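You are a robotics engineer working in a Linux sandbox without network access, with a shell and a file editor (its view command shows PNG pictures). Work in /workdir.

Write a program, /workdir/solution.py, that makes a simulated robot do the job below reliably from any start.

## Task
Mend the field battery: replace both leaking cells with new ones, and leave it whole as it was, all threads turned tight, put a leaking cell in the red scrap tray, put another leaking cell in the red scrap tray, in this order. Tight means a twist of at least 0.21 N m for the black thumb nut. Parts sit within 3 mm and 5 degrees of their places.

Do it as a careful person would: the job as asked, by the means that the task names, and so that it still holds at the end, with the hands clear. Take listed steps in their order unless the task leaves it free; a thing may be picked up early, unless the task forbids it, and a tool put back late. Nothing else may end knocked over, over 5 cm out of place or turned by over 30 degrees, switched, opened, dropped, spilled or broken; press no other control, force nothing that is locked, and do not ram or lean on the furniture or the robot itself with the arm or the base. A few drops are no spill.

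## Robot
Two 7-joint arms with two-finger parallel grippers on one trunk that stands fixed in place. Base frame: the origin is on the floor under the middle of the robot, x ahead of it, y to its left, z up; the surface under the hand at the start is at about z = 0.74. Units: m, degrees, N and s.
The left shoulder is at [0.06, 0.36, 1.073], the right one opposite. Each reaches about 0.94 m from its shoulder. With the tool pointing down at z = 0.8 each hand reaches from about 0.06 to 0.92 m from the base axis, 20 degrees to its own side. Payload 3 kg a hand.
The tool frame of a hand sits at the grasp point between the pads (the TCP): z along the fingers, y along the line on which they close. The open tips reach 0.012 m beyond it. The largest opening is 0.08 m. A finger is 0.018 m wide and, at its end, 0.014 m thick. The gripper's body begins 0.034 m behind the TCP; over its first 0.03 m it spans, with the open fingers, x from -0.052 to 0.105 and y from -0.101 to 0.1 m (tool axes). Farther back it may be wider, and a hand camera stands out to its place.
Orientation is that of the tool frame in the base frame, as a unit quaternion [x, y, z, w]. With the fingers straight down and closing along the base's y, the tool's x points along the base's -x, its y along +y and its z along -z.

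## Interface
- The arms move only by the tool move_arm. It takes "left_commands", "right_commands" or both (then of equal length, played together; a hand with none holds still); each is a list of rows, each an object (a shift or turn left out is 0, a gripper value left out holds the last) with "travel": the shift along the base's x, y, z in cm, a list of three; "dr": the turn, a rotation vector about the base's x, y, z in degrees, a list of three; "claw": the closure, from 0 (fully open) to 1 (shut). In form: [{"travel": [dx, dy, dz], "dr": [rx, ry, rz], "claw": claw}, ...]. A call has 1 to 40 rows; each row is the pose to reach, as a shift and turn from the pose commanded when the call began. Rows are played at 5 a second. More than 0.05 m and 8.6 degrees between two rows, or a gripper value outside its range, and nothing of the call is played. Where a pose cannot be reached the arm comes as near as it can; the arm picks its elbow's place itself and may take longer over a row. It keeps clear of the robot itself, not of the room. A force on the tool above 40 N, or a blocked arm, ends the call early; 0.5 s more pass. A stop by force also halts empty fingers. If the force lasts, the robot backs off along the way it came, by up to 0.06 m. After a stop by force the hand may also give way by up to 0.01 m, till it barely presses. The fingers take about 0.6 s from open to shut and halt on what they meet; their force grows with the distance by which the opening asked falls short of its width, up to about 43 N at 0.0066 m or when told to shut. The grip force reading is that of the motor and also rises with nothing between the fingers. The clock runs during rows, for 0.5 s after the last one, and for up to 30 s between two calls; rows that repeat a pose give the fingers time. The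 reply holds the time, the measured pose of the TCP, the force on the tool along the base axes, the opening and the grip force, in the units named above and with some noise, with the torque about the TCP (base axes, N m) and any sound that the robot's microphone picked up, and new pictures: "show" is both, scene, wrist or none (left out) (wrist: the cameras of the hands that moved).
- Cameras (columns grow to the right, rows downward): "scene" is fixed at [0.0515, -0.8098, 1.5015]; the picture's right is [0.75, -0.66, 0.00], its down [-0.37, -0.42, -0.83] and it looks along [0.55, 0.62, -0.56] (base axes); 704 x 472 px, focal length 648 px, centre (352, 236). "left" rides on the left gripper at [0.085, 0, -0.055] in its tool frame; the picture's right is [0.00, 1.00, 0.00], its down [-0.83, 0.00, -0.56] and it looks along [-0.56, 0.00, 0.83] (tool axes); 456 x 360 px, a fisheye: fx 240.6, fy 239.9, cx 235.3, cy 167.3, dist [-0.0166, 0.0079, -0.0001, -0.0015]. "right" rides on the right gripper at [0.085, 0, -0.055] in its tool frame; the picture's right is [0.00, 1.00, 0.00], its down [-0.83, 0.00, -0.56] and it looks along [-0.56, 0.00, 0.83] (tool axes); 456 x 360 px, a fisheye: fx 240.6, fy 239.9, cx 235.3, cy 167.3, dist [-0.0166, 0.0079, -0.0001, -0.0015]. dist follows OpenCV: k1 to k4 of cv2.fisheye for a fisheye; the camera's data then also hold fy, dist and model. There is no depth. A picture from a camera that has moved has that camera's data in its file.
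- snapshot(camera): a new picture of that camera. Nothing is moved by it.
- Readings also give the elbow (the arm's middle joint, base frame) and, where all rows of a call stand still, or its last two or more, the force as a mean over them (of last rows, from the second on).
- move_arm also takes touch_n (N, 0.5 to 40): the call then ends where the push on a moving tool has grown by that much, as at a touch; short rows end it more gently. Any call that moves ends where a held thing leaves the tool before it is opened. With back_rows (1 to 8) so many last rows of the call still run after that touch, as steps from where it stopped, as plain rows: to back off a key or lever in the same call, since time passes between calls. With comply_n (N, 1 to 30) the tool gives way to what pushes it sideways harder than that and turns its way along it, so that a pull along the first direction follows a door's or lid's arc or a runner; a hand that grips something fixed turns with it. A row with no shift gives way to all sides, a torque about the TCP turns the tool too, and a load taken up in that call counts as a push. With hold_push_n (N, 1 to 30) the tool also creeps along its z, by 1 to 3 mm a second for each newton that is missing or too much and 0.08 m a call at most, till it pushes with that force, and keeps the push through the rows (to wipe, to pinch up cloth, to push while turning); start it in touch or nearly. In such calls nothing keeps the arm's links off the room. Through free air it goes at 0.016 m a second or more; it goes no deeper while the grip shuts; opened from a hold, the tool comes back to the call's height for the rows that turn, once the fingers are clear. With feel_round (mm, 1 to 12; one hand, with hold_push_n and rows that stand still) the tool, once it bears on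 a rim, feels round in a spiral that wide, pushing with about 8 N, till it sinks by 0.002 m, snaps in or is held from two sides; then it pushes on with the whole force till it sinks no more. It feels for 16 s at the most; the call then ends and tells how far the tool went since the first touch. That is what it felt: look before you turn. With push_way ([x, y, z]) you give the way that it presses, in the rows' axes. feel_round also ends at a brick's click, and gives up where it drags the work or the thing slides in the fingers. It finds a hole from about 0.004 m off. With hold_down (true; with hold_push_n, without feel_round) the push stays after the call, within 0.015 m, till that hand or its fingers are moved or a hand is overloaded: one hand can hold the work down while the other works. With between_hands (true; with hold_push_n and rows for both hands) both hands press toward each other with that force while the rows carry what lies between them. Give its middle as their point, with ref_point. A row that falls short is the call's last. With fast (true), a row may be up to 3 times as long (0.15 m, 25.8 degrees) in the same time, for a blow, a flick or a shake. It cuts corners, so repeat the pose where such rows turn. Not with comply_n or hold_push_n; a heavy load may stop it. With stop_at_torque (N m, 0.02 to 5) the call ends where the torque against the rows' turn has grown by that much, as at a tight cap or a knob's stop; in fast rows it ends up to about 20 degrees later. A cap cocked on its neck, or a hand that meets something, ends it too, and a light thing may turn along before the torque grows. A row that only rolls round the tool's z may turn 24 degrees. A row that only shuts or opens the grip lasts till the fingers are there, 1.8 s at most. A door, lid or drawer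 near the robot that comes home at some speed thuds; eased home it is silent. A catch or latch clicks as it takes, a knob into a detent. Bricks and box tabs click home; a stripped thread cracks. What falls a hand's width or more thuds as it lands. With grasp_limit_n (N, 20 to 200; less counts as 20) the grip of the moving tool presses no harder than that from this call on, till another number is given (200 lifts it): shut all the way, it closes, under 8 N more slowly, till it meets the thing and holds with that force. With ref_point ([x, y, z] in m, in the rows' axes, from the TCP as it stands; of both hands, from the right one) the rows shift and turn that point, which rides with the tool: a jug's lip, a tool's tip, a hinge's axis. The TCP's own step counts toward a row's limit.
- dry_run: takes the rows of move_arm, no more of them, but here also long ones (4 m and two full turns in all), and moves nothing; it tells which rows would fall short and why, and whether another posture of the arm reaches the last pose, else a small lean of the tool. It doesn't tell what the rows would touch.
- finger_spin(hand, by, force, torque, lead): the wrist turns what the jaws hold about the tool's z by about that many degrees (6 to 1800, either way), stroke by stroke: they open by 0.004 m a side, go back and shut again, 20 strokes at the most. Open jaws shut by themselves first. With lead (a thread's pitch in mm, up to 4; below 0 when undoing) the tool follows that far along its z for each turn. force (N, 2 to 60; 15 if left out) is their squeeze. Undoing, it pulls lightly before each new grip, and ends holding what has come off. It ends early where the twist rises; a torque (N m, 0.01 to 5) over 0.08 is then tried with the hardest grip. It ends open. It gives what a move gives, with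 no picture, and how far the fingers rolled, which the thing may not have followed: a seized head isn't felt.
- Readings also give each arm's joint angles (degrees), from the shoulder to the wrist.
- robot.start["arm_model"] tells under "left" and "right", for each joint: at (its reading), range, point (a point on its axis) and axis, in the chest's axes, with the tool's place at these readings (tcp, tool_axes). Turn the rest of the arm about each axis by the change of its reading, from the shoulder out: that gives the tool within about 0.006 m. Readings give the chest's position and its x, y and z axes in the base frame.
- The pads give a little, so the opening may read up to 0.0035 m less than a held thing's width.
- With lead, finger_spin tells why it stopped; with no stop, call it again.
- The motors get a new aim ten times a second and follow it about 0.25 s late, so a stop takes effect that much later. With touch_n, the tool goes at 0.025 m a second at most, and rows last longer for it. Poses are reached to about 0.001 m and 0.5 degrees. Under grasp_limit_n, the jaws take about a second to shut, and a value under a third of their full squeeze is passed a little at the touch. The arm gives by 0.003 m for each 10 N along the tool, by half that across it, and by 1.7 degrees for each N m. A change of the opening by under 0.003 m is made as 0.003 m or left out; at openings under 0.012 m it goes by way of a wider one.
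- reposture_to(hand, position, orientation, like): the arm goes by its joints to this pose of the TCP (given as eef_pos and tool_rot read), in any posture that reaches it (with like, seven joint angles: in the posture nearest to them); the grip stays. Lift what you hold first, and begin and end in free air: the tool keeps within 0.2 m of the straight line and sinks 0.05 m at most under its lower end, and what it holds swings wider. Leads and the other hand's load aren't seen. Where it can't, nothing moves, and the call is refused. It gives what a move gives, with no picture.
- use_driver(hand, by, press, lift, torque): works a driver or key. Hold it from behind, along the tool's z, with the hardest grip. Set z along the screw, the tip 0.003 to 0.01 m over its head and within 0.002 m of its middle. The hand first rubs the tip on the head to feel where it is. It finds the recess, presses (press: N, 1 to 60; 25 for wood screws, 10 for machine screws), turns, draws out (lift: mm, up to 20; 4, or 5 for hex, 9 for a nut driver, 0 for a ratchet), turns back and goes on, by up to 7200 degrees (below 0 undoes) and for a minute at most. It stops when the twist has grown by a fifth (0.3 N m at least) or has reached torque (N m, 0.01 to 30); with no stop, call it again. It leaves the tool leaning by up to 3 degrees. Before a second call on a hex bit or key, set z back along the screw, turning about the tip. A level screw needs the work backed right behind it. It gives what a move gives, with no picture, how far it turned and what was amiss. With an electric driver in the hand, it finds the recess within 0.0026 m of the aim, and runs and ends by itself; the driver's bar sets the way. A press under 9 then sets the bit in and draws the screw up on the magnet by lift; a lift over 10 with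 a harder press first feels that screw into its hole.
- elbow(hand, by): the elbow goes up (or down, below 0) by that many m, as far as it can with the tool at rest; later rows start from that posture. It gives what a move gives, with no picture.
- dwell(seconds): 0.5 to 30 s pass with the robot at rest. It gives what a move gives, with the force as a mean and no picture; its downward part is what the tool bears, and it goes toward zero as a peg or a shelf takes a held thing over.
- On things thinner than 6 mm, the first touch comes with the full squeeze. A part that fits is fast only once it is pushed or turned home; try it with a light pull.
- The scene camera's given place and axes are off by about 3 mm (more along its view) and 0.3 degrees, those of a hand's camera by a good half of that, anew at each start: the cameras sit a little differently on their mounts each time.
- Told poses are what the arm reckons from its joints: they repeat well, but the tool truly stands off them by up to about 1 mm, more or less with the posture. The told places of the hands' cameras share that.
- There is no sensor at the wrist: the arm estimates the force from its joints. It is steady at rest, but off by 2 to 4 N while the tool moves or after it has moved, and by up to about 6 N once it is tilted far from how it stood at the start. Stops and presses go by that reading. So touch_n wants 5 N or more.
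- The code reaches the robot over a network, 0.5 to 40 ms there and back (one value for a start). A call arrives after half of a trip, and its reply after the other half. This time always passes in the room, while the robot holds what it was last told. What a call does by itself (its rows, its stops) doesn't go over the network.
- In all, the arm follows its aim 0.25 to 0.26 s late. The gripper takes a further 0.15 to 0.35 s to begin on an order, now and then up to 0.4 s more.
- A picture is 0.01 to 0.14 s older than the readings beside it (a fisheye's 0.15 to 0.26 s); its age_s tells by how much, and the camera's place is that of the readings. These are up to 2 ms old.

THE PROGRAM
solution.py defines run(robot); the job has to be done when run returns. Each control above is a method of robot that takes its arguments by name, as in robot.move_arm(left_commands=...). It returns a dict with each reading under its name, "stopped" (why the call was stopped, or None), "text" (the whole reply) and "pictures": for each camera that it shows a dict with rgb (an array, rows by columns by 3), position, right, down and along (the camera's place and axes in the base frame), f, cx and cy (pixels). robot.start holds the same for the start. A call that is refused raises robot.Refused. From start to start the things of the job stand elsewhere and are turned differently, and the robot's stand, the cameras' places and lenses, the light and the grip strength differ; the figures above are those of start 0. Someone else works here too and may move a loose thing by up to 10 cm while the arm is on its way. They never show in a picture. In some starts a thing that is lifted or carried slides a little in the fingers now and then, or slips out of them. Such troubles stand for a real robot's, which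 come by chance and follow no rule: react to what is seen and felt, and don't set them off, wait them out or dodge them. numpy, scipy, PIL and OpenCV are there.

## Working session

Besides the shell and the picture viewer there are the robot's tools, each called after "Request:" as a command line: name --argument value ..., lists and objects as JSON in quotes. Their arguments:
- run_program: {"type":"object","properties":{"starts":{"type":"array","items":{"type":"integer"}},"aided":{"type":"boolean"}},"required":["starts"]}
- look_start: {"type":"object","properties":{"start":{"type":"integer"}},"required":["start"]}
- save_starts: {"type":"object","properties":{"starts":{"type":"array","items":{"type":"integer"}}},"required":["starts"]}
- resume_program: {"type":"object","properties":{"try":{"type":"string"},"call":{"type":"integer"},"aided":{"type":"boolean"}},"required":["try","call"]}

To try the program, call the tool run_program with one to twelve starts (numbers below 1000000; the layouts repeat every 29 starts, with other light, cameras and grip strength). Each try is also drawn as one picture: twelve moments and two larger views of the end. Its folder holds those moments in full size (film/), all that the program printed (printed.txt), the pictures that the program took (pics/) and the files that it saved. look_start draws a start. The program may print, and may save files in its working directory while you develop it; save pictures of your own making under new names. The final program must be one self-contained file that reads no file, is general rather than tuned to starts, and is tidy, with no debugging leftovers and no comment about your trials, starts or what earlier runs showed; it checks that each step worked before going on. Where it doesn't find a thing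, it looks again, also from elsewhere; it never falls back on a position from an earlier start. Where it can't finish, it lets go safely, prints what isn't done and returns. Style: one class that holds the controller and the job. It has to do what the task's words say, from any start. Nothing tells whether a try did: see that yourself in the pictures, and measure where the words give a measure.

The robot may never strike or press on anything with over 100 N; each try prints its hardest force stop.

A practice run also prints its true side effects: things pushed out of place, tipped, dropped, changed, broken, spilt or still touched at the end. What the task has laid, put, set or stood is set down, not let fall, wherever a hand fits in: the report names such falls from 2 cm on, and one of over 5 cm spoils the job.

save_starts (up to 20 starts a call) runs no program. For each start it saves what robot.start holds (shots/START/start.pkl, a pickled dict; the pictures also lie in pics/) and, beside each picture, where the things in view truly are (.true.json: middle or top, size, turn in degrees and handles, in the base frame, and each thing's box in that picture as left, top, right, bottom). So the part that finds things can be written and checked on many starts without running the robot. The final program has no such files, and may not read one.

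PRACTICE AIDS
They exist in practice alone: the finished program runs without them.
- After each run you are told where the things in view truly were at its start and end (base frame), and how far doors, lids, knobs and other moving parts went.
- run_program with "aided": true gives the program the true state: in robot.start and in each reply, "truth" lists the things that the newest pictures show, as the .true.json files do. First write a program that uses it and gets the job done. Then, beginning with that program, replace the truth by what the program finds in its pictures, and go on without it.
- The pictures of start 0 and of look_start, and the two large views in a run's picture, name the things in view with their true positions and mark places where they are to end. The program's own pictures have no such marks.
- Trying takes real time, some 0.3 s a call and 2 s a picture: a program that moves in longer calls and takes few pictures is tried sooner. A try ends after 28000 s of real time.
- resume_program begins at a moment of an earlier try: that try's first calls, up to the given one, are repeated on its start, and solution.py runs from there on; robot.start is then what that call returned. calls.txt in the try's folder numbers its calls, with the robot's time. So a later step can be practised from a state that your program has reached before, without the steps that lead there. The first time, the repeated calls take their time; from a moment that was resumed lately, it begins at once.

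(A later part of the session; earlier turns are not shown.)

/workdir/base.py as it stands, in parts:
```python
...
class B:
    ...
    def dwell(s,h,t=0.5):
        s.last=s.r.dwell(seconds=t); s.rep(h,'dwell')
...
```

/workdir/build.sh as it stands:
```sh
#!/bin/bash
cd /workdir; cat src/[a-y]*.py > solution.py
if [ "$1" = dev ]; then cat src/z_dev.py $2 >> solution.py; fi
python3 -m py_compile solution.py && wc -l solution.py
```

View /workdir/v/a.png

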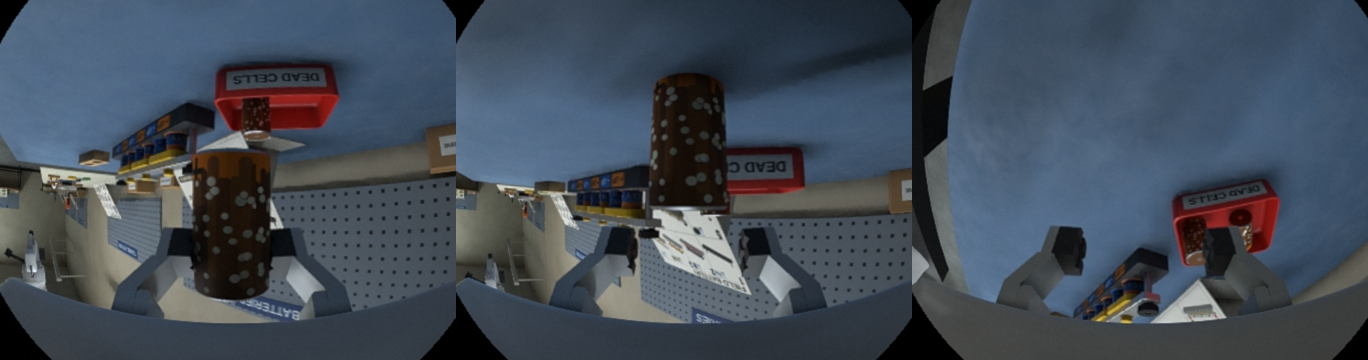

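```bash
cd /workdir && cat src/c_motion.py; sed -n '292,332p' src/d_job.py
```

```text
    # ------------------------------------------------------------------ moving the hand at work

    def pose(self):
        return (np.array(self.state[self.hand + "_eef_pos"]),
                Rotation.from_quat(self.state[self.hand + "_tool_rot"]).as_matrix())

    def angles(self):
        """The tool's yaw, pitch and roll from straight down; the wrist joint tells the yaw's full turns."""
        angles = Rotation.from_matrix(self.pose()[1] @ TOOL_DOWN).as_euler("ZYX", degrees=True)
        wrist = SIDES[self.hand] * (self.state[self.hand + "_joint angles"][6] - 20)
        angles[0] += 360 * round((wrist - angles[0]) / 360)
        return angles

    @staticmethod
    def tool(angles):
        return Rotation.from_euler("ZYX", angles, degrees=True).as_matrix() @ TOOL_DOWN

    def width(self):
        return self.state[self.hand + "_grip_width"]

    def torque(self):
        return self.state[self.hand + "_ft_torque"][2]

    def ask(self, control, **arguments):
        try:
            return getattr(self.robot, control)(**arguments)
        except self.robot.Refused as refusal:
            raise RuntimeError(f"{control} was refused: {refusal}") from None

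    def receive(self, reply):
        """Takes in a reply, and notices if the held thing has gone."""
        self.state = reply
        if self.held:
            thing, (tcp, tool) = self.held, self.pose()
            thing.pos, thing.rot = tcp + tool @ self.grip.pos, tool @ self.grip.rot
            if self.width() < self.grip.width - .008 or "held thing" in (reply["stopped"] or ""):
                self.held, thing.astray = None, True
                raise RuntimeError(f"the {thing.kind} slipped out of the fingers")

    def play(self, rows, **options):
        self.receive(self.ask("move_arm", **{self.hand + "_commands": rows}, **options))
        return self.state["stopped"]

    def rows(self, shift, swing, count):
        """Even steps that shift the tool and change its angles, also by more than half a turn."""
        start, tool = self.angles(), self.pose()[1]
        rows, turn = [], np.zeros(3)
        for share in np.arange(1, count + 1) / count:
            short = Rotation.from_matrix(self.tool(start + swing * share) @ tool.T).as_rotvec(degrees=True)
            long = short * (1 - 360 / max(np.linalg.norm(short), 1))
            turn = min(short, long, key=lambda way: np.linalg.norm(way - turn))
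            rows.append({"travel": (100 * shift * share).tolist(), "dr": turn.tolist()})
        return rows

    def go(self, pos, angles=None, touch=None, pace=.005):
        """Moves the tool to a pose. With touch (N) it goes by pace a row, and tells whether it met something."""
        shift, swing = pos - self.pose()[0], np.zeros(3) if angles is None else angles - self.angles()
        count = int(max(np.linalg.norm(shift) / (pace if touch else .04), np.linalg.norm(swing) / 8)) + 1
        if count >= MOST_ROWS:
            return self.go(pos - shift / 2, self.angles() + swing / 2, touch, pace) or self.go(pos, angles, touch, pace)
        rows = self.rows(shift, swing, count)
        if touch:
            return bool(self.play(rows, touch_n=touch))
        if self.play(rows + rows[-1:]):
            raise RuntimeError(f"the {self.hand} arm was stopped: {self.state['stopped']}")
        return False

    def lift(self, height, **options):
        return self.go(self.pose()[0] + height * UP, **options)

    def twist(self, degrees, rise=0.0):
        """Rolls the downward tool about its own axis, anticlockwise seen from above."""
        count = int(abs(degrees) / 22) + 1
        rows = [{"travel": [0, 0, 100 * rise * k / count], "dr": [0, 0, degrees * k / count]}
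                for k in range(1, count + 1)]
        if self.play(rows):
            raise RuntimeError(f"the {self.hand} wrist was stopped: {self.state['stopped']}")

    def open_to(self, opening):
        self.held = None
        self.play([{"claw": float(np.clip(1 - opening / OPEN, 0, 1))}])

    def shut(self, force=FULL_GRIP):
        """Shuts the fingers, and again if a stop by force has halted them short of a firm grip."""
        for _ in range(3):
            if not self.play([{"claw": 1.0}], grasp_limit_n=force):
                return
        raise RuntimeError(f"the {self.hand} fingers were stopped: {self.state['stopped']}")

    def passing_height(self, pitch=0):
        """The TCP's height at which the hand and what it holds pass over everything on the way to a pitch."""
        points = GRIPPER_CORNERS
        if self.held:
            points = np.r_[points, self.grip.points]
        return SAFE_HEIGHT + self.depth(points, np.linspace(self.angles()[1], pitch, 9)).max()

    def rise(self, pitch=0):
        lack = self.passing_height(pitch) - self.pose()[0][2]
        if lack > .002:
            self.lift(lack)

    def travel(self, pos, angles):
        """Goes over everything to above a place, no lower than it is."""
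        self.rise(angles[1])
        self.go(np.array([pos[0], pos[1], max(pos[2], self.passing_height(angles[1]))]), np.array(angles, float))

    def can_reach(self, pos, angles):
        """Whether the arm can travel to above a pose and go down to it."""
        tcp = self.pose()[0]
        above = np.array([pos[0], pos[1], self.passing_height(angles[1])])
        rows = self.rows(above - tcp, angles - self.angles(), 12)
        rows.append({**rows[-1], "travel": (100 * (pos - tcp)).tolist()})
        return "fall short" not in self.ask("dry_run", **{self.hand + "_commands": rows})["text"]

    def retire(self):
        self.travel((.38, SIDES[self.hand] * .48, 1.02), (0, 0, 0))

    def use(self, hand):
        if self.hand not in (None, hand):
            self.retire()
        self.hand = hand

    def look(self):
        picture = self.ask("snapshot", camera=self.hand)["pictures"][self.hand]
        return self.make_view(picture, self.hand, *self.pose(), self.width())

    # ------------------------------------------------------------------ choosing hands, grasps and places

    @staticmethod
    def stretch(hand, pos):
        return np.linalg.norm(pos[..., :2] - SHOULDER * (1, SIDES[hand]), axis=-1)

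    def nearest_hand(self, *places):
        return min(SIDES, key=lambda hand: max(self.stretch(hand, place) for place in places))

    @staticmethod
    def heading(direction):
        return np.degrees(np.arctan2(direction[1], direction[0]))

    def yaws(self, heading=0.0, period=15, span=STROKE):
        """The yaws within a span of the wrist that lie a whole number of periods from a heading."""
        yaws = heading % period + np.arange(-360, 360, period)
        return yaws[np.abs(yaws - WRIST_MIDDLE[self.hand]) <= span / 2]

    def awkwardness(self, yaw):
        """What it costs to turn the wrist to a yaw, in metres of room that it is worth."""
        return 3e-5 * abs(yaw - self.angles()[0]) + 4e-5 * abs(yaw - WRIST_MIDDLE[self.hand])

    def across_battery(self):
        """The yaw at which the fingers close across the battery, the camera on the hand's own side."""
        return self.yaws(self.heading(self.battery[0].rot[:, 0]), 180, 180)[0]

    def bench_top(self, gaps=14):
        """The bench as mapped, with the gaps filled that things standing on it leave."""
        return ndimage.binary_closing(np.pad(self.bare, 20), iterations=gaps)[20:-20, 20:-20]

    def inland(self):
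        """How far each point of the map is from where the bench ends or is hidden."""
        return ndimage.distance_transform_edt(self.bench_top()) * GRID_STEP

    def obstacles(self, but):
        """Points on the known things, and on a slope over what else keeps the bench from being seen."""
        depth = ndimage.distance_transform_edt(~self.bare) * GRID_STEP
        enclosed, behind = self.bench_top(), GRID[..., 0] > self.battery[0].pos[0] + .1
        height = np.minimum(1.4 * depth, np.where(enclosed, .033, .3))
        unknown = (GRID + height[..., None] * UP)[(depth > .015) & (depth < .2) & (enclosed | behind)]
        return np.concatenate([unknown] + [self.surface(thing, .006)[0] for thing in self.things if thing is not but])

    def clearance(self, obstacles, tcp, angles, opening):
        """The least gap between the obstacles and the hand at a pose."""
        obstacles = obstacles[np.linalg.norm(obstacles[:, :2] - tcp[:2], axis=1) < .3]
        x, y, z = ((obstacles - tcp) @ self.tool(angles)).T
        points, half = np.c_[x, np.abs(y), z], opening / 2
        boxes = np.array(GRIPPER_BODY + [[(-.013, half + .004, -1), (.013, half + .042, -.008)],
                                         [(-.01, half, -1), (.01, half + .016, .012)]])
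        gaps = np.maximum(boxes[:, None, 0] - points, points - boxes[:, None, 1]).max(-1)
        to_wrist = np.maximum(np.hypot(x, y) - WRIST[0], z - WRIST[1])[obstacles[:, 2] < SAFE_HEIGHT]
        return min(gaps.min(initial=1.0), to_wrist.min(initial=1.0))

    @staticmethod
    def depth(points, pitches):
        """How far points of the tool frame reach below the TCP at each pitch."""
        angle = np.radians(pitches)
        return (np.outer(points[:, 2], np.cos(angle)) - np.outer(points[:, 0], np.sin(angle))).max(0)

    def grip_on(self, thing, points, tcp, tool, width):
        """How a thing with these surface points sits in a hand, and how that hand best sets it down.

        pitch brings it as nearly the right way up as the hand's bulk allows, or else lays it on its side;
        tilt is what is left.
        """
        grip = SimpleNamespace(pos=(thing.pos - tcp) @ tool, rot=tool.T @ thing.rot, width=width,
                               points=(points - tcp) @ tool)
        pitches = np.arange(-55, 55, .25)
        upright = -self.depth(grip.rot[None, :, 2], pitches)
        tilts = np.degrees(np.arccos(np.clip(upright * thing.way_up if thing.way_up else abs(upright), -1, 1)))
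        blocked = self.depth(GRIPPER_CORNERS[:-2], pitches) > self.depth(grip.points, pitches)
        stands = tilts < PARTS[thing.kind].rights
        best = np.argmin(np.where(stands, tilts, 90 + abs(tilts - 90)) + .02 * abs(pitches) + 360 * blocked)
        grip.pitch, grip.tilt, grip.stands = pitches[best], tilts[best], stands[best]
        grip.ready = abs(grip.pitch) < 10 and grip.tilt < 6 and width == PARTS[thing.kind].width
        return grip

    def pinches(self, thing):
        """The ways to pinch a thing as it lies: (point, yaws, width)."""
        part, axis = PARTS[thing.kind], thing.rot[:, 2]
        top = thing.pos + part.grasp * axis * np.sign(axis[2])
        if thing in self.battery and thing.kind != "nut":
            return [(top, [self.across_battery()], part.width)]
        if thing.kind in ("link", "bar") and abs(thing.rot[2, 1]) < .7:
            yaws = self.yaws(self.heading(thing.rot[:, 0]), 180, 350)
            if thing.kind == "link" and axis[2] < 0:    # held near one end, it can be tipped over the other
                return [(thing.pos + along * thing.rot[:, 0] + .004 * UP, yaws, part.width) for along in (-.03, .03)]
            by_peg = [(thing.pos + .022 * axis, self.yaws(), PEG)] if thing.kind == "link" else []
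            return [(top, yaws, part.width)] + by_peg
        if thing.kind == "link" and axis[2] < -.25:     # the fingers stand it on its side
            yaws = self.yaws(self.heading(thing.rot[:, 0]), 180, 350)
            return [(thing.pos + along * thing.rot[:, 0] + .012 * UP, yaws, PLATE) for along in (-.024, .024)]
        if abs(axis[2]) > .8:
            return [(top, self.yaws(), part.width)]
        return [(thing.pos + along * axis + .002 * UP, self.yaws(self.heading(axis) + turn, 180, 350), width)
                for along, turn, width in part.lying]

    def choose_grasp(self, thing):
        """The best grasp within reach: one with room for the hand that lets the thing be carried upright."""
        obstacles, points = self.obstacles(thing), self.surface(thing, .006)[0]
        obstacles = obstacles[np.linalg.norm(obstacles - thing.pos, axis=1) < .3]
        choices = []
        for pitch in sorted(range(-40, 50, 5), key=abs):
            for point, yaws, width in self.pinches(thing):
                for yaw, (higher, spare) in product(yaws, ((0, .024), (0, .012), (.004, .024))):
                    tcp, angles, opening = point + higher * UP, np.array([yaw, pitch, 0]), min(width + spare, OPEN)
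                    if tcp[2] - self.depth(GRIPPER_CORNERS, pitch)[0] < BENCH:
                        continue
                    gap = self.clearance(obstacles, tcp, angles, opening)
                    grip = self.grip_on(thing, points, tcp, self.tool(angles), width)
                    failures = sum(np.abs(angles - failed).max() < 12 for failed in self.failed_grasps)
                    merit = (min(gap, .025) + 20 * min(gap, .002) + .02 * (grip.ready - failures)
                             - 1e-3 * max(grip.tilt, 4) - self.awkwardness(yaw)
                             - 1e-4 * (abs(pitch) + abs(grip.pitch)) - .004 * (spare < .02) - 2 * higher)
                    choices.append(SimpleNamespace(merit=merit, tcp=tcp, angles=angles, opening=opening,
                                                   width=width, gap=gap,
                                                   easy=grip.ready and gap > .004 and not failures))
            if thing in self.battery or any(choice.easy for choice in choices):
                break
        tried = set()
        for choice in sorted(choices, key=lambda choice: -choice.merit):
            way = choice.angles[0], choice.angles[1] // 20
            if way not in tried and len(tried) < 16 and self.can_reach(choice.tcp, choice.angles):
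                return choice
            tried.add(way)
        raise RuntimeError(f"the {thing.kind} is out of reach")

    def choose_shove(self, thing):
        """The best stroke of the shut fingers, if any, that gets a thing into the open: (start, way, angles)."""
        obstacles, points = self.obstacles(thing), self.surface(thing, .008)[0]
        obstacles = obstacles[np.linalg.norm(obstacles - thing.pos, axis=1) < .35]
        nearby, inland, choices = cKDTree(obstacles[:, :2]), self.inland(), []
        for way in (self.yawed(heading)[:, 0] for heading in range(0, 360, 10)):
            rooms = [nearby.query((points + far * way)[:, :2])[0].min() for far in (0, .02, .05, .08)]
            if min(rooms[1:]) < min(rooms[0], .008) or inland[self.cell(thing.pos + .08 * way)] < .12:
                continue
            rear = np.array([*thing.pos[:2], BENCH + .02]) + ((points - thing.pos) @ way).min() * way
            for back, *angles in product((.014, .035), self.yaws(self.heading(way), 45), (0, -25, 25), [0]):
                start = rear - back * way
                gap = min(self.clearance(obstacles, start + far * way, angles, 0) for far in (0, .09))
                if gap > -.003 and self.clearance(points, start, angles, 0) > 0:
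                    choices.append((rooms[-1] + 5 * min(gap, .004), start, way, np.array(angles)))
        choices.sort(key=lambda choice: -choice[0])
        return next((choice[1:] for choice in choices[:20] if self.can_reach(choice[1], choice[3])), None)

    def carrying_pose(self, pos, yaw):
        """The tool's place and angles that hold the held thing at a place, as upright as can be."""
        angles = np.array([yaw, self.grip.pitch, 0])
        return pos - self.tool(angles) @ self.grip.pos, angles

    def landing_pose(self, spot, yaw):
        """The same for the held thing just touching a level surface at a spot."""
        tcp, angles = self.carrying_pose(spot, yaw)
        tcp[2] = spot[2] + self.depth(self.grip.points, angles[1])[0]
        return tcp, angles

    def poses_at(self, spot, yaw):
        """The pose that sets the held thing down and, if it will lie, the slanted one to stand it up from."""
        tcp, angles = self.landing_pose(spot, yaw)
        if self.grip.stands:
            return [(tcp, angles)]
        foot = -self.tool(angles) @ self.grip.rot[:, 2] * (self.held.way_up or 1)
        return [(tcp, angles), (spot + .02 * UP, np.array([self.yaws(self.heading(foot), 360, 360)[0], -30, 0]))]

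    def landing_yaw(self, spot, yaws, obstacles, room):
        """Of these yaws, the handiest at which the hand has room to set its load down at a spot, if any."""
        choices = []
        for yaw in yaws:
            gap = min(self.clearance(obstacles, *pose, self.grip.width + .024) for pose in self.poses_at(spot, yaw))
            if gap > room:
                choices.append((self.awkwardness(yaw) - min(gap, .025), yaw))
        for _, yaw in sorted(choices):
            if all(self.can_reach(*pose) for pose in self.poses_at(spot, yaw)):
                return yaw
        return None

    def parking_spot(self, goal):
        """The nearest bare place for the held thing that leaves room to take every loose thing again."""
        thing = self.held
        room, inland = ndimage.distance_transform_edt(self.bare) * GRID_STEP, self.inland()
        obstacles, holder = self.obstacles(thing), self.battery[0]
        others = cKDTree(np.concatenate([self.surface(t, .01)[0] for t in self.things if t is not thing]
                                        + self.shunned)[:, :2])
        footprint = (self.surface(thing, .02)[0] - thing.pos)[:, :2]
        low = [t for t in self.things if t.kind in ("nut", "link", "bar") and t not in self.battery + [thing]]
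        spots = GRID[::2, ::2][self.bare[::2, ::2]]
        spots = spots[np.maximum(self.stretch(self.hand, spots), self.stretch(self.nearest_hand(goal), spots)) < .72]
        way = np.linalg.norm((spots - thing.pos)[:, :2], axis=1) + np.linalg.norm((spots - goal)[:, :2], axis=1)
        tall = "cell" in thing.kind
        brink = np.maximum(.16 - inland[self.cell(spots)], 0) * tall      # a cell that is toppled rolls
        spots = spots[np.argsort(way + 3 * brink + .3 * (spots[:, 0] > holder.pos[0] - .08))]
        margin = .07 if tall else .045 if self.grip.ready else .09
        free = .03 if tall or self.grip.ready else .07
        yaws = [self.angles()[0]] if thing.kind in ("link", "bar") and self.grip.ready else self.yaws(period=45)
        for ease in (1, .75, .5):
            for spot in spots:
                rim = spot[:2] + footprint
                cells = self.cell(rim)
                if (room[cells].min() < free * ease or inland[cells].min() < .09 * ease
                        or others.query(rim)[0].min() < margin * ease
                        or tall and any(np.linalg.norm((t.pos - spot)[:2]) < .12 + .03 * ease for t in low)):
                    continue
                yaw = self.landing_yaw(spot, yaws, obstacles, .02 * ease)
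                if yaw is not None:
                    return spot, yaw
        raise RuntimeError(f"there is no room to put the {thing.kind} down")

    def settle(self, thing, floor):
        """Notes that a thing comes to rest on a level surface in the way that is nearest to how it is held."""
        rest, height, _ = min(RESTS[thing.kind], key=lambda rest: abs(rest[0][2, 2] - thing.rot[2, 2]))
        flat = 2 if abs(rest[2, 2]) < .5 else 0
        thing.rot = self.yawed(self.heading(thing.rot[:, flat]) - self.heading(rest[:, flat])) @ rest
        thing.pos = np.array([*thing.pos[:2], floor + height])

    def park(self, goal):
        spot, yaw = self.parking_spot(goal)
        self.travel(*self.landing_pose(spot, yaw))
        self.check_grip(self.look())
        self.set_down(spot, yaw)

    def seat_place(self, thing):
        """Where a part belongs; a link belongs midway over its two cells."""
        holder = self.battery[0]
        place = holder.pos + holder.rot @ (thing.seat, 0, PARTS[thing.kind].seat)
        cells = [t.pos for t in self.battery if "cell" in t.kind and abs(t.seat - thing.seat) < .03]
        if thing.kind == "link":
            place[:2] = np.mean(cells + [place], 0)[:2]
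        return place

    def seat(self):
        """Puts the held part in its place on the battery."""
        thing = self.held
        part, across = PARTS[thing.kind], self.battery[0].rot[:, 1]
        aside = -.07 * across * np.sign(across[0]) * (thing.kind == "bar")    # the bar hides what is right below it

        def aim(above, off=0, turn=0):
            yaw = self.across_battery() + turn
            if thing.kind in ("link", "bar"):
                yaw -= (self.heading(thing.rot[:, 0]) - self.angles()[0] + 90) % 180 - 90
            return self.carrying_pose(self.seat_place(thing) + above * UP + off, yaw)

        def check(bumped):
            view = self.look()
            if self.check_grip(view, bumped) < LEAST_PROOF / 2:
                raise RuntimeError(f"the {thing.kind} is not where the fingers took it")
            self.check_battery(view)
            if not self.grip.ready:
                raise RuntimeError(f"the {thing.kind} has swung in the fingers")
```

```bash
cd /workdir && cat x_probe.py | head -40; cat > probe118.py <<'E'
import numpy as np
def show(tag, r, robot):
    s = robot.snapshot(camera="scene")
    t = s.get("truth") or []
    w = robot.snapshot(camera="left").get("truth") or []
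    seen = {(x["name"], tuple(np.round(x["centre"], 4)), x.get("tilt")) for x in t + w if "centre" in x and x["name"] in ("leaking cell", "red scrap tray")}
    print(tag, s.get("t"), r.get("left_eef_pos"), r.get("left_wrist_force"), [(n, [float(v) for v in c], k) for n, c, k in sorted(seen)], [x for x in r["text"].split("\n") if "sound" in x or "hear" in x])
def run(robot):
    show("start", robot.start, robot)
    for k in range(8):
        show("dwell", robot.dwell(seconds=.5), robot)
E
cp probe118.py solution.py
```

```text
def run(robot):
    s = BatteryMender(robot); s.hand = "right"; s.retire()
    s.travel((.5, -.3, .9), (0, 0, 0))
    def dry(pos, ang, n=6):
        start, (p, tool) = s.angles(), s.pose(); ang = np.array(ang, float)
        rows = [{"travel": ((np.array(pos) - p) * 100 * k / n).tolist(), "dr": Rotation.from_matrix(s.tool(start + (ang - start) * k / n) @ tool.T).as_rotvec(degrees=True).tolist()} for k in range(1, n + 1)]
        r = robot.dry_run(right_commands=rows)
        print(pos, ang, {k: v for k, v in r.items() if k not in ("pictures",) and not k.startswith(("left", "right", "chest"))})
    dry((.5, -.3, .79), (0, 60, 0)); dry((.5, -.3, .79), (180, 65, 0)); dry((.5, .5, .79), (0, 0, 0)); dry((.5, -.3, .76), (-120, 0, 0)); dry((.5, -.3, .76), (250, 45, 0))
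```

Request:
resume_program --try "062_start118" --call 646 --aided true

```text
start 118: the program ran to its end; ended at 998 s after 26 calls; force stops 0; side effects: none; picture: runs/063_start118/film.png
truly, at the start (base frame, m): blue dry cell middle [0.635, 0.115, 0.778], turned -90.0 degrees; blue dry cell middle [0.635, 0.069, 0.778], turned -90.0 degrees; blue dry cell middle [0.701, -0.274, 0.77], turned -118.0 degrees; blue dry cell middle [0.589, -0.272, 0.776], turned -103.0 degrees; blue dry cell middle [0.635, -0.069, 0.778], turned -90.0 degrees; blue dry cell middle [0.635, -0.115, 0.778], turned -90.0 degrees; yellow cell link middle [0.635, 0.092, 0.819], turned -90.0 degrees; yellow cell link middle [0.635, 0.0, 0.819], turned -90.0 degrees; yellow cell link middle [0.635, -0.092, 0.819], turned -90.0 degrees; clamp bar middle [0.635, 0.0, 0.82], turned -90.0 degrees; black thumb nut middle [0.635, 0.16, 0.833], turned -90.0 degrees; black thumb nut middle [0.635, -0.16, 0.833], turned -90.0 degrees; leaking cell middle [0.635, 0.023, 0.778], turned -90.0 degrees; leaking cell middle [0.635, -0.023, 0.778], turned -90.0 degrees; cells scrap top [0.662, 0.292, 0.744], turned -126.0 degrees; spare cell block middle [0.582, -0.303, 0.755], turned -103.0 degrees
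truly, at the end (base frame, m): blue dry cell middle [0.636, 0.116, 0.778], turned -90.0 degrees; blue dry cell middle [0.636, 0.07, 0.778], turned -90.0 degrees; blue dry cell middle [0.636, 0.024, 0.778], turned -163.0 degrees; blue dry cell middle [0.636, -0.022, 0.778], turned -103.0 degrees; blue dry cell middle [0.636, -0.068, 0.778], turned -90.0 degrees; blue dry cell middle [0.636, -0.114, 0.778], turned -90.0 degrees; yellow cell link middle [0.636, 0.093, 0.819], turned -90.0 degrees; yellow cell link middle [0.636, 0.001, 0.819], turned -90.0 degrees; yellow cell link middle [0.635, -0.091, 0.819], turned -91.0 degrees; clamp bar middle [0.635, 0.001, 0.82], turned -90.0 degrees; black thumb nut middle [0.636, 0.161, 0.833], turned 16.0 degrees; black thumb nut middle [0.636, -0.159, 0.833], turned 121.0 degrees; leaking cell middle [0.702, 0.289, 0.761], turned -137.0 degrees; leaking cell middle [0.647, 0.267, 0.774], turned -112.0 degrees; cells scrap top [0.677, 0.294, 0.744], turned -137.0 degrees; red scrap tray middle [0.677, 0.294, 0.76], turned -137.0 degrees
start None [0.5108, 0.3692, 0.8169] [-0.6, -2.7, 1.0] [('leaking cell', [0.521, 0.37, 0.755], 180), ('leaking cell', [0.535, 0.371, 0.755], 180), ('leaking cell', [0.646, 0.273, 0.774], 180), ('red scrap tray', [0.662, 0.292, 0.76], 0)] []
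dwell None [0.5106, 0.3692, 0.8168] [-0.7, -2.7, 1.1] [('leaking cell', [0.646, 0.27, 0.775], 172), ('leaking cell', [0.646, 0.271, 0.775], 172), ('leaking cell', [0.698, 0.285, 0.761], 91), ('leaking cell', [0.699, 0.286, 0.761], 90), ('red scrap tray', [0.677, 0.294, 0.76], 0)] []
dwell None [0.5106, 0.3692, 0.8168] [-0.7, -2.7, 1.1] [('leaking cell', [0.646, 0.267, 0.775], 178), ('leaking cell', [0.646, 0.267, 0.775], 179), ('leaking cell', [0.702, 0.289, 0.761], 90), ('red scrap tray', [0.677, 0.294, 0.76], 0)] []
dwell None [0.5106, 0.3692, 0.8168] [-0.6, -2.7, 1.1] [('leaking cell', [0.647, 0.267, 0.774], 180), ('leaking cell', [0.647, 0.268, 0.775], 179), ('leaking cell', [0.702, 0.289, 0.761], 90), ('red scrap tray', [0.677, 0.294, 0.76], 0)] []
dwell None [0.5106, 0.3692, 0.8168] [-0.7, -2.7, 1.1] [('leaking cell', [0.647, 0.267, 0.774], 180), ('leaking cell', [0.702, 0.289, 0.761], 90), ('red scrap tray', [0.677, 0.294, 0.76], 0)] []
dwell None [0.5106, 0.3692, 0.8168] [-0.7, -2.7, 1.0] [('leaking cell', [0.647, 0.267, 0.774], 180), ('leaking cell', [0.702, 0.289, 0.761], 90), ('red scrap tray', [0.677, 0.294, 0.76], 0)] []
dwell None [0.5106, 0.3692, 0.8168] [-0.7, -2.8, 1.0] [('leaking cell', [0.647, 0.267, 0.774], 180), ('leaking cell', [0.702, 0.289, 0.761], 90), ('red scrap tray', [0.677, 0.294, 0.76], 0)] []
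dwell None [0.5106, 0.3692, 0.8168] [-0.7, -2.8, 1.1] [('leaking cell', [0.647, 0.267, 0.774], 180), ('leaking cell', [0.702, 0.289, 0.761], 90), ('red scrap tray', [0.677, 0.294, 0.76], 0)] []
dwell None [0.5106, 0.3692, 0.8168] [-0.7, -2.7, 1.1] [('leaking cell', [0.647, 0.267, 0.774], 180), ('leaking cell', [0.702, 0.289, 0.761], 90), ('red scrap tray', [0.677, 0.294, 0.76], 0)] []
```

```bash
cd /workdir && ./build.sh && cmp solution.py solution_058.py && echo restored; sed -n '480,520p' src/b_vision.py; cat x_res.py; cat pol3.py | head -40
```

```text
1599 solution.py
restored
            colours = self.colours_at(view, points[index])
            votes += np.sign(along[index]) @ (1.0 * (colours & WARM > 0) - (colours & BLUE > 0))
        return votes

    def may_be_socketed(self, thing):
        """A standing spare may be in the wooden block, which raises it and hides its foot."""
        return (thing.kind == "new cell" and abs(thing.rot[2, 2]) > .9 and not thing.perched
                and thing is not self.held and thing not in self.battery)

    def slack(self, thing, shift, turn):
        """How far a thing that rests on something may be off."""
        if thing.perched:
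            return np.repeat([shift, turn], 3)
        return np.array([shift, shift, .004 * self.may_be_socketed(thing), 0, 0,
                         turn * (not self.round_from_above(thing))])

    def map_bench(self, views):
        """Marks where the views show bare bench."""
        points = GRID.reshape(-1, 3)
        for view in views:
            bare = self.in_sight(view, points, []) & (self.colours_at(view, points) & BARE > 0)
            self.bare |= ndimage.binary_opening(bare.reshape(self.bare.shape), iterations=2)



import base64, zlib
SAVED = pickle.loads(zlib.decompress(base64.b64decode(b'eJztnHlQE1ccx1FCxBZRHMajdTxQ1I7i3U4Vy/MofS3pUA+mOnjUAIsLRgiYqHgyVDtE1tpKlFqsR1EsKqgoagFd6hR1HEahVbyK4oEoeLWjtVrU7m6ykIOE3bAhr2G//yx5+b3f+35+v7cHkEmiZENahAuj5dqBhFSFR8XMXaCdpR1Iv5TMi4qJ0BJSPFYRgcVrCVdlLPMeBDcPvSx7EJIDQdbv33fxuvkIguoc7yU3YDZGuMbHquggOo5csipvgeuwQkg+en3eA8oHQRe9MCaNbtSNjdtr/Db7ouEHagIjDCMkCzC5ShtMSBfJE75QK7UyF0IqX6CKlydoNUQ7JRYfjmMRWo2a4sAlhHsMtqh3OKZQaHGpDqCg6+juh/pBcv9XOTPn3b8Lwd3qC5Hnxv+J4e5689RiWT7AdSEESRlVQXVDZSbmdaNBNBsdN6cp8+Rj/dsY3gGSx5QZF9/4IA73lLngHTV4J71TvDNr8GhmVkwoCclUl1Dsly+HWDNIWjcIOBoERgYPZP1brUj50NQg4aHA5NS+mGtUzopt27yzfZMhuFZc4CWZrKbc7nr0Q66fp5HbV52Opr8Dyc/HB3yasTPJ2I5+dDNdTjpuKr9ypq397Lp/RKhZOXvpDZYndvH8NvMCBFc3JKjGBPZq3OCzf5bW3oNk5B7/FG2Pzibl1I1K2bjjvMoJLBms7/eBkBeK4C0QHE/dvy9p4smW3pDAQr8bDObcji566g9BsV+/0QHVT1p6QwILZwwhUUTFzGM34u3iOvzvJX0hmZt6583+E7pRLjcNO97hQR8Dl6d8fE9G4WupOsHy6sDZ70KyoKQYBES31W3EmlLPm+Nn34Lkmbrn28+VDYCgsse09PuHSnVvVy4d3vvl9S6wMK0i7+HgiU8gWTu/pufCmgrdRjxS3+c2eMfkhjK+rzdYvaboybkEDwiK0vOXDetEXUKrb019dvZyFwODk8oC4/54qztzKlQNHhNrdtWkR9Vs3Eg+ZaRqxzjTmDu7ub9H7sbt9yE44b/i40TJPQjuUfVWZpQ3OCPjjmWWVm4YRzu7HzJ02UozZ7rR+jheDTYqnUGDXcPk8Wx/L+92V/01awcEP/le8Zv9cD1VPnpOj70GJsPf3roxODuPNvlCRpRONzNJj85k43K533T05TPefq4xahXr7tqWmfnrh1VRzR1F3PCd1Z1yV7u659HJtQbNrT1cemxQvgyC66/Kdxx8atJckh2tj+NVwl+pe3CO91KzEkqYG6Pe5fWY3SWXbi2G4IL74PN1waHUOTKZtjnHoIanTq/KX6VdTtUwbvrZzjvnmNaQGZ3Gxq3gU8Ngi5eYyq5BD9p9dwWSRzeHSms/KqOMbb06QBq+x6B8j01Tj91UWP51YKCP8cpmcczbY9MLRuSNmpFqFte2cWNTWGNr1BsDBkyFZKmHrKAqKZrta41VY3HuXqeH9/bgYqwwc96Rwp0HiizdjI36mmxeuYvLIw+nee6FZEn2FN+Dyk1U5QqjVzy/2tegpbKU1PzFlS70afF6wqRsd5ONx44CNq6Jllq4/9aP631iRLswuUqFxSfQD4UyF1kbWVuZm0wqa089w+Fy+vnSLT5qLq6ijvNj1TEqLfPkqcAimadISPp7RpUm7PsRgnEp3nd+9hkOQdC1zCRwrT8EyrB1n5SM3A7B0D53T4z4phKS6vDf4kLXFmJsTiZD0MqMGwXn/SCY7ua1ZtBEBfWscVl5qGdlCASx3SpO++WNgiDsvd3hiRN2QTDDV1rW89IrTE244mqMN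oMnMFlKlKvHMY05tS61iObGFzHjZ+SZlbrx2Pbb6HE1IaEuWJj+GVjjJMJEFiQlsqApkQVNiSxoyp4syYzMB3UH9qX+aBJleEhuSNaY6idZZLE8Fzk1xeJof7xkncXR7nhKZEFTIguaElmQlEZkQVIiC5oSWdCUyIKmRBZE1VpYHO2Nr5yIxer54mhzfIU0C08PqJ77tnhAkMVmD6ixNMcEYizNMiGy2E0ii9FklFm4uxBZeNrjFYwyS7INzyHIsvCSyGI4F2UWvnMReuZvhgNkWWyeamcW+oMGBh81MP7YgdlKNq9rZxYmjUnK+p81zdlQFhazMwtXiSwii8jiPCxmf1QxPDCXMpv+emRtLYTulc2QyIKmRBYuaQWzyGdRQVkc2VYBWRy+RYVjcfzpJvbFSiqRRRDZj8UudjkYEJzFLl65GRCUxS4+uRsQ5l7p6IceIVkcLWss/zcYZ2JJdiIWZ+qLyIKonIjFmfoisqCp1sLiaG+81Ur6Yq9/WgiQ1spaLcvSuIRaC4n/JTV74VbCIgAKMizO1BeRBVEWwS6TCLBYtPU/ZNGYxfFeTjAWLktzYOG8XguxWIxvmoX7eoKxNJKcS7xVFo2VJEixGH7GzvJ3EPFYTjgWGxI1RNjw3VCIsTQIMRb+e8xArZyFGwzfpBZzc59rLxa+OS3n5j5XZBFZbMvNfa5N3z1oPxTz3Dym2vY9ivZDsfL7RpPCMPWQ/wAEVzkr')))


class Res(Dev):
    def run(self):
        for d in SAVED["things"]:
            t = self.thing(d["kind"], d["pos"], d["rot"]); t.seat, t.way_up, t.astray, t.perched = d["seat"], d["way_up"], d["astray"], d["perched"]
            self.things.append(t)
        self.battery = [self.things[i] for i in SAVED["battery"]]; self.hand = SAVED["hand"]; self.bare = np.array(SAVED["bare"])
        self.mount = {h: np.array(v) for h, v in SAVED["mount"].items()}; self.bench_hue = {h: np.array(v) for h, v in SAVED["hue"].items()}
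        self.tray = self.all("tray")[0]
        try:
            self.exp()
        except Exception:
            self.say(traceback.format_exc()); print(traceback.format_exc()[-600:])
        finally:
            pickle.dump([{**s, "things": [vars(t) for t in s["things"]]} for s in self.shots], open("shots.pkl", "wb"))
            np.save("bare.npy", self.bare)

    def all(self, kind, loose=False):
        return [t for t in self.things if t.kind == kind and not (loose and t in self.battery)]

    def tell(self, tag=""):
        T = self.robot.snapshot(camera=self.hand)["truth"]; p = self.pose()[0]
        n = min([t for t in T if "nut" in t["name"]], key=lambda t: np.linalg.norm(t["centre"] - p), default={})
        b = [t for t in T if "bar" in t["name"]]
        print(tag, f"T {self.torque():.2f} nut {n.get('yaw')} {n.get('foot_top_z')} bar {b[0]['foot_top_z'] if b else ''}", flush=True)


def run(robot):
    Exp(robot).run()
import glob,cv2,json,sys,numpy as np
# python3 pol3.py RUN start:index ...
ims=[]
for a in sys.argv[2:]:
    s,k=a.split(':'); d=f'/workdir/runs/{sys.argv[1]}_start{s}'
    F=sorted([f for f in glob.glob(d+'/pics/*.png') if not f.split('/')[-1].startswith('000')],key=lambda f:int(f.split('/')[-1].split('_')[0]))
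    im=cv2.imread(F[int(k)])[20:330,120:350]; cv2.putText(im,a,(3,14),0,.45,(0,255,255),1); ims.append(im)
while len(ims)%6: ims.append(ims[0]*0)
cv2.imwrite('/workdir/v/a.png',np.vstack([np.hstack(ims[i:i+6]) for i in range(0,len(ims),6)]))
```

```bash
cd /workdir
cat probe_series.py; cat pol2.py; cat > probe118.py <<'E'
import numpy as np
def show(tag, r, robot):
    w = robot.snapshot(camera="left").get("truth") or []
    seen = [(np.round(x["centre"], 4).tolist(), x.get("tilt"), x.get("yaw")) for x in w if x["name"] == "leaking cell" and x["centre"][0] < .6]
    print(tag, r.get("left_eef_pos"), r.get("left_tool_rot"), r.get("left_wrist_force"), r.get("left_grip_width"), seen)
def run(robot):
    show("start", robot.start, robot)
    show("open", robot.move_arm(left_commands=[{"claw": 1 - .0488 / .08}]), robot)
    for k in range(3):
        show("dwell", robot.dwell(seconds=.5), robot)
E
cp probe118.py solution.py
```

```text
import numpy as np
from scipy.spatial.transform import Rotation as R
LEAN, N, SEED, BOX = 12, 45, 5, ((.45, .54), (.2, .4))
def run(robot):
    st = {"r": robot.start}
    def cell():
        return [(np.array(t["centre"]), t["tilt"]) for t in st["r"].get("truth", []) if "leaking" in t["name"] and abs(t["centre"][0]-.685)>.02 and t["centre"][2]>.7][0]
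    def mv(rows, **k):
        st["r"] = robot.move_arm(left_commands=rows, **k)
    def pos(): return np.array(st["r"]["left_eef_pos"])
    def go(p, dr=(0,0,0), step=.03, **k):
        d = p - pos(); n = int(max(np.linalg.norm(d)/step, np.linalg.norm(dr)/8))+1
        mv([{"travel": (100*d*i/n).tolist(), "dr": (np.array(dr)*i/n).tolist()} for i in range(1, n+1)], **k)
    def level():
        rot = R.from_quat(st["r"]["left_tool_rot"]).as_matrix()
        return np.degrees(np.cross(rot[:, 2], [0, 0, -1]))
    rng = np.random.default_rng(SEED)
    print("start", cell(), level())
    log, stops = open("log.txt", "w"), 0
    for i in range(N):
        s = np.array([rng.uniform(*b) for b in BOX])
        lean = level() + np.array([*(LEAN * np.array([np.cos(a := rng.uniform(0, 6.3)), np.sin(a)])), 0])
        go(np.array([*s, .812]), lean, step=.01 if i else .03)
        go(pos() - (0, 0, .03), step=.0015, touch_n=6)
        before, force, why = cell(), st["r"]["left_wrist_force"], st["r"]["stopped"]
        stops += "as much as was asked" not in (why or "")
        mv([{"claw": 1-.049/.08}]); z = []
        for k in range(2):
            mv([{}]); z.append(cell())
        line = f"{i} {np.round(s,3)} {before} {force} {why} -> {[(float(c[2]), t) for c, t in z]} {z[-1][0]}"
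        print(line, file=log, flush=True)
        if z[-1][0][2] < .768:
            print("LOST", line); break
        if np.linalg.norm(z[-1][0][:2]-s) > .012:
            go(pos() + (0, 0, .05)); go(z[-1][0] + (0, 0, .07))
        go(z[-1][0] + (0, 0, .022), level())
        mv([{"claw": 1}], grasp_limit_n=200)
        go(pos() + (0, 0, .012))
    print("trials", i + 1, "odd stops", stops)
# python3 pol2.py RUNPREFIX : of each start, the last picture from low over the battery's middle in which no link covers the two middle cells
import glob,cv2,json,sys,numpy as np
ims=[]
for d in sorted(glob.glob(f'/workdir/runs/{sys.argv[1]}_start*')):
    F=sorted([f for f in glob.glob(d+'/pics/*.png') if not f.split('/')[-1].startswith('000')],key=lambda f:int(f.split('/')[-1].split('_')[0]))
    P=np.array([json.load(open(f[:-4]+'.json'))['position'] for f in F])
    def hsv(f,box): return cv2.cvtColor(cv2.imread(f)[box],cv2.COLOR_BGR2HSV).astype(int)
    def blue(f):
        h=hsv(f,np.s_[60:260,200:270]); return np.mean((h[...,0]>95)&(h[...,0]<125)&(h[...,1]>170))
    K=[k for k in range(len(F)) if .878<P[k,2]<.892 and blue(F[k])>.03]
    print(d[-2:],len(F),[(k,round(P[k,2],3)) for k in K][-6:])
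```

Request:
resume_program --try "062_start118" --call 643 --aided true

```text
start 118: the program ran to its end; ended at 992 s after 9 calls; force stops 0; side effects: cells leaky0 was dropped, not set down; leaking cell was let fall 7 cm into its place; picture: runs/064_start118/film.png
truly, at the start (base frame, m): blue dry cell middle [0.635, 0.115, 0.778], turned -90.0 degrees; blue dry cell middle [0.635, 0.069, 0.778], turned -90.0 degrees; blue dry cell middle [0.701, -0.274, 0.77], turned -118.0 degrees; blue dry cell middle [0.589, -0.272, 0.776], turned -103.0 degrees; blue dry cell middle [0.635, -0.069, 0.778], turned -90.0 degrees; blue dry cell middle [0.635, -0.115, 0.778], turned -90.0 degrees; yellow cell link middle [0.635, 0.092, 0.819], turned -90.0 degrees; yellow cell link middle [0.635, 0.0, 0.819], turned -90.0 degrees; yellow cell link middle [0.635, -0.092, 0.819], turned -90.0 degrees; clamp bar middle [0.635, 0.0, 0.82], turned -90.0 degrees; black thumb nut middle [0.635, 0.16, 0.833], turned -90.0 degrees; black thumb nut middle [0.635, -0.16, 0.833], turned -90.0 degrees; leaking cell middle [0.635, 0.023, 0.778], turned -90.0 degrees; leaking cell middle [0.635, -0.023, 0.778], turned -90.0 degrees; cells scrap top [0.662, 0.292, 0.744], turned -126.0 degrees; spare cell block middle [0.582, -0.303, 0.755], turned -103.0 degrees
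truly, at the end (base frame, m): blue dry cell middle [0.636, 0.116, 0.778], turned -90.0 degrees; blue dry cell middle [0.636, 0.07, 0.778], turned -90.0 degrees; blue dry cell middle [0.636, 0.024, 0.778], turned -163.0 degrees; blue dry cell middle [0.636, -0.022, 0.778], turned -103.0 degrees; blue dry cell middle [0.636, -0.068, 0.778], turned -90.0 degrees; blue dry cell middle [0.636, -0.114, 0.778], turned -90.0 degrees; yellow cell link middle [0.636, 0.093, 0.819], turned -90.0 degrees; yellow cell link middle [0.636, 0.001, 0.819], turned -90.0 degrees; yellow cell link middle [0.635, -0.091, 0.819], turned -91.0 degrees; clamp bar middle [0.635, 0.001, 0.82], turned -90.0 degrees; black thumb nut middle [0.636, 0.161, 0.833], turned 16.0 degrees; black thumb nut middle [0.636, -0.159, 0.833], turned 121.0 degrees; leaking cell middle [0.588, 0.187, 0.756], turned -175.0 degrees; leaking cell middle [0.654, 0.27, 0.775], turned -102.0 degrees; cells scrap top [0.671, 0.287, 0.744], turned -118.0 degrees; red scrap tray middle [0.671, 0.287, 0.76], turned -118.0 degrees
start [0.5114, 0.3688, 0.7871] [0.352, 0.848, -0.152, 0.366] [-0.5, -1.3, 2.1] 0.0323 [([0.512, 0.368, 0.771], 177, -169.0)]
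open [0.5114, 0.3687, 0.7871] [0.352, 0.848, -0.152, 0.366] [-0.6, -1.6, 2.4] 0.0482 [([0.511, 0.369, 0.768], 180, -169.0)]
dwell [0.5114, 0.3688, 0.7871] [0.352, 0.848, -0.152, 0.366] [-0.6, -1.6, 2.3] 0.0482 [([0.523, 0.367, 0.757], 180, -169.0)]
dwell [0.5112, 0.3689, 0.7871] [0.352, 0.848, -0.152, 0.366] [-0.7, -1.6, 2.7] 0.0482 [([0.588, 0.187, 0.756], 90, -175.0)]
dwell [0.5113, 0.3689, 0.7871] [0.352, 0.848, -0.152, 0.366] [-0.7, -1.6, 2.7] 0.0482 [([0.588, 0.187, 0.756], 90, -175.0)]
```

```bash
cd /workdir && ./build.sh && cmp solution.py solution_058.py && echo restored
```

```text
1599 solution.py
restored
```

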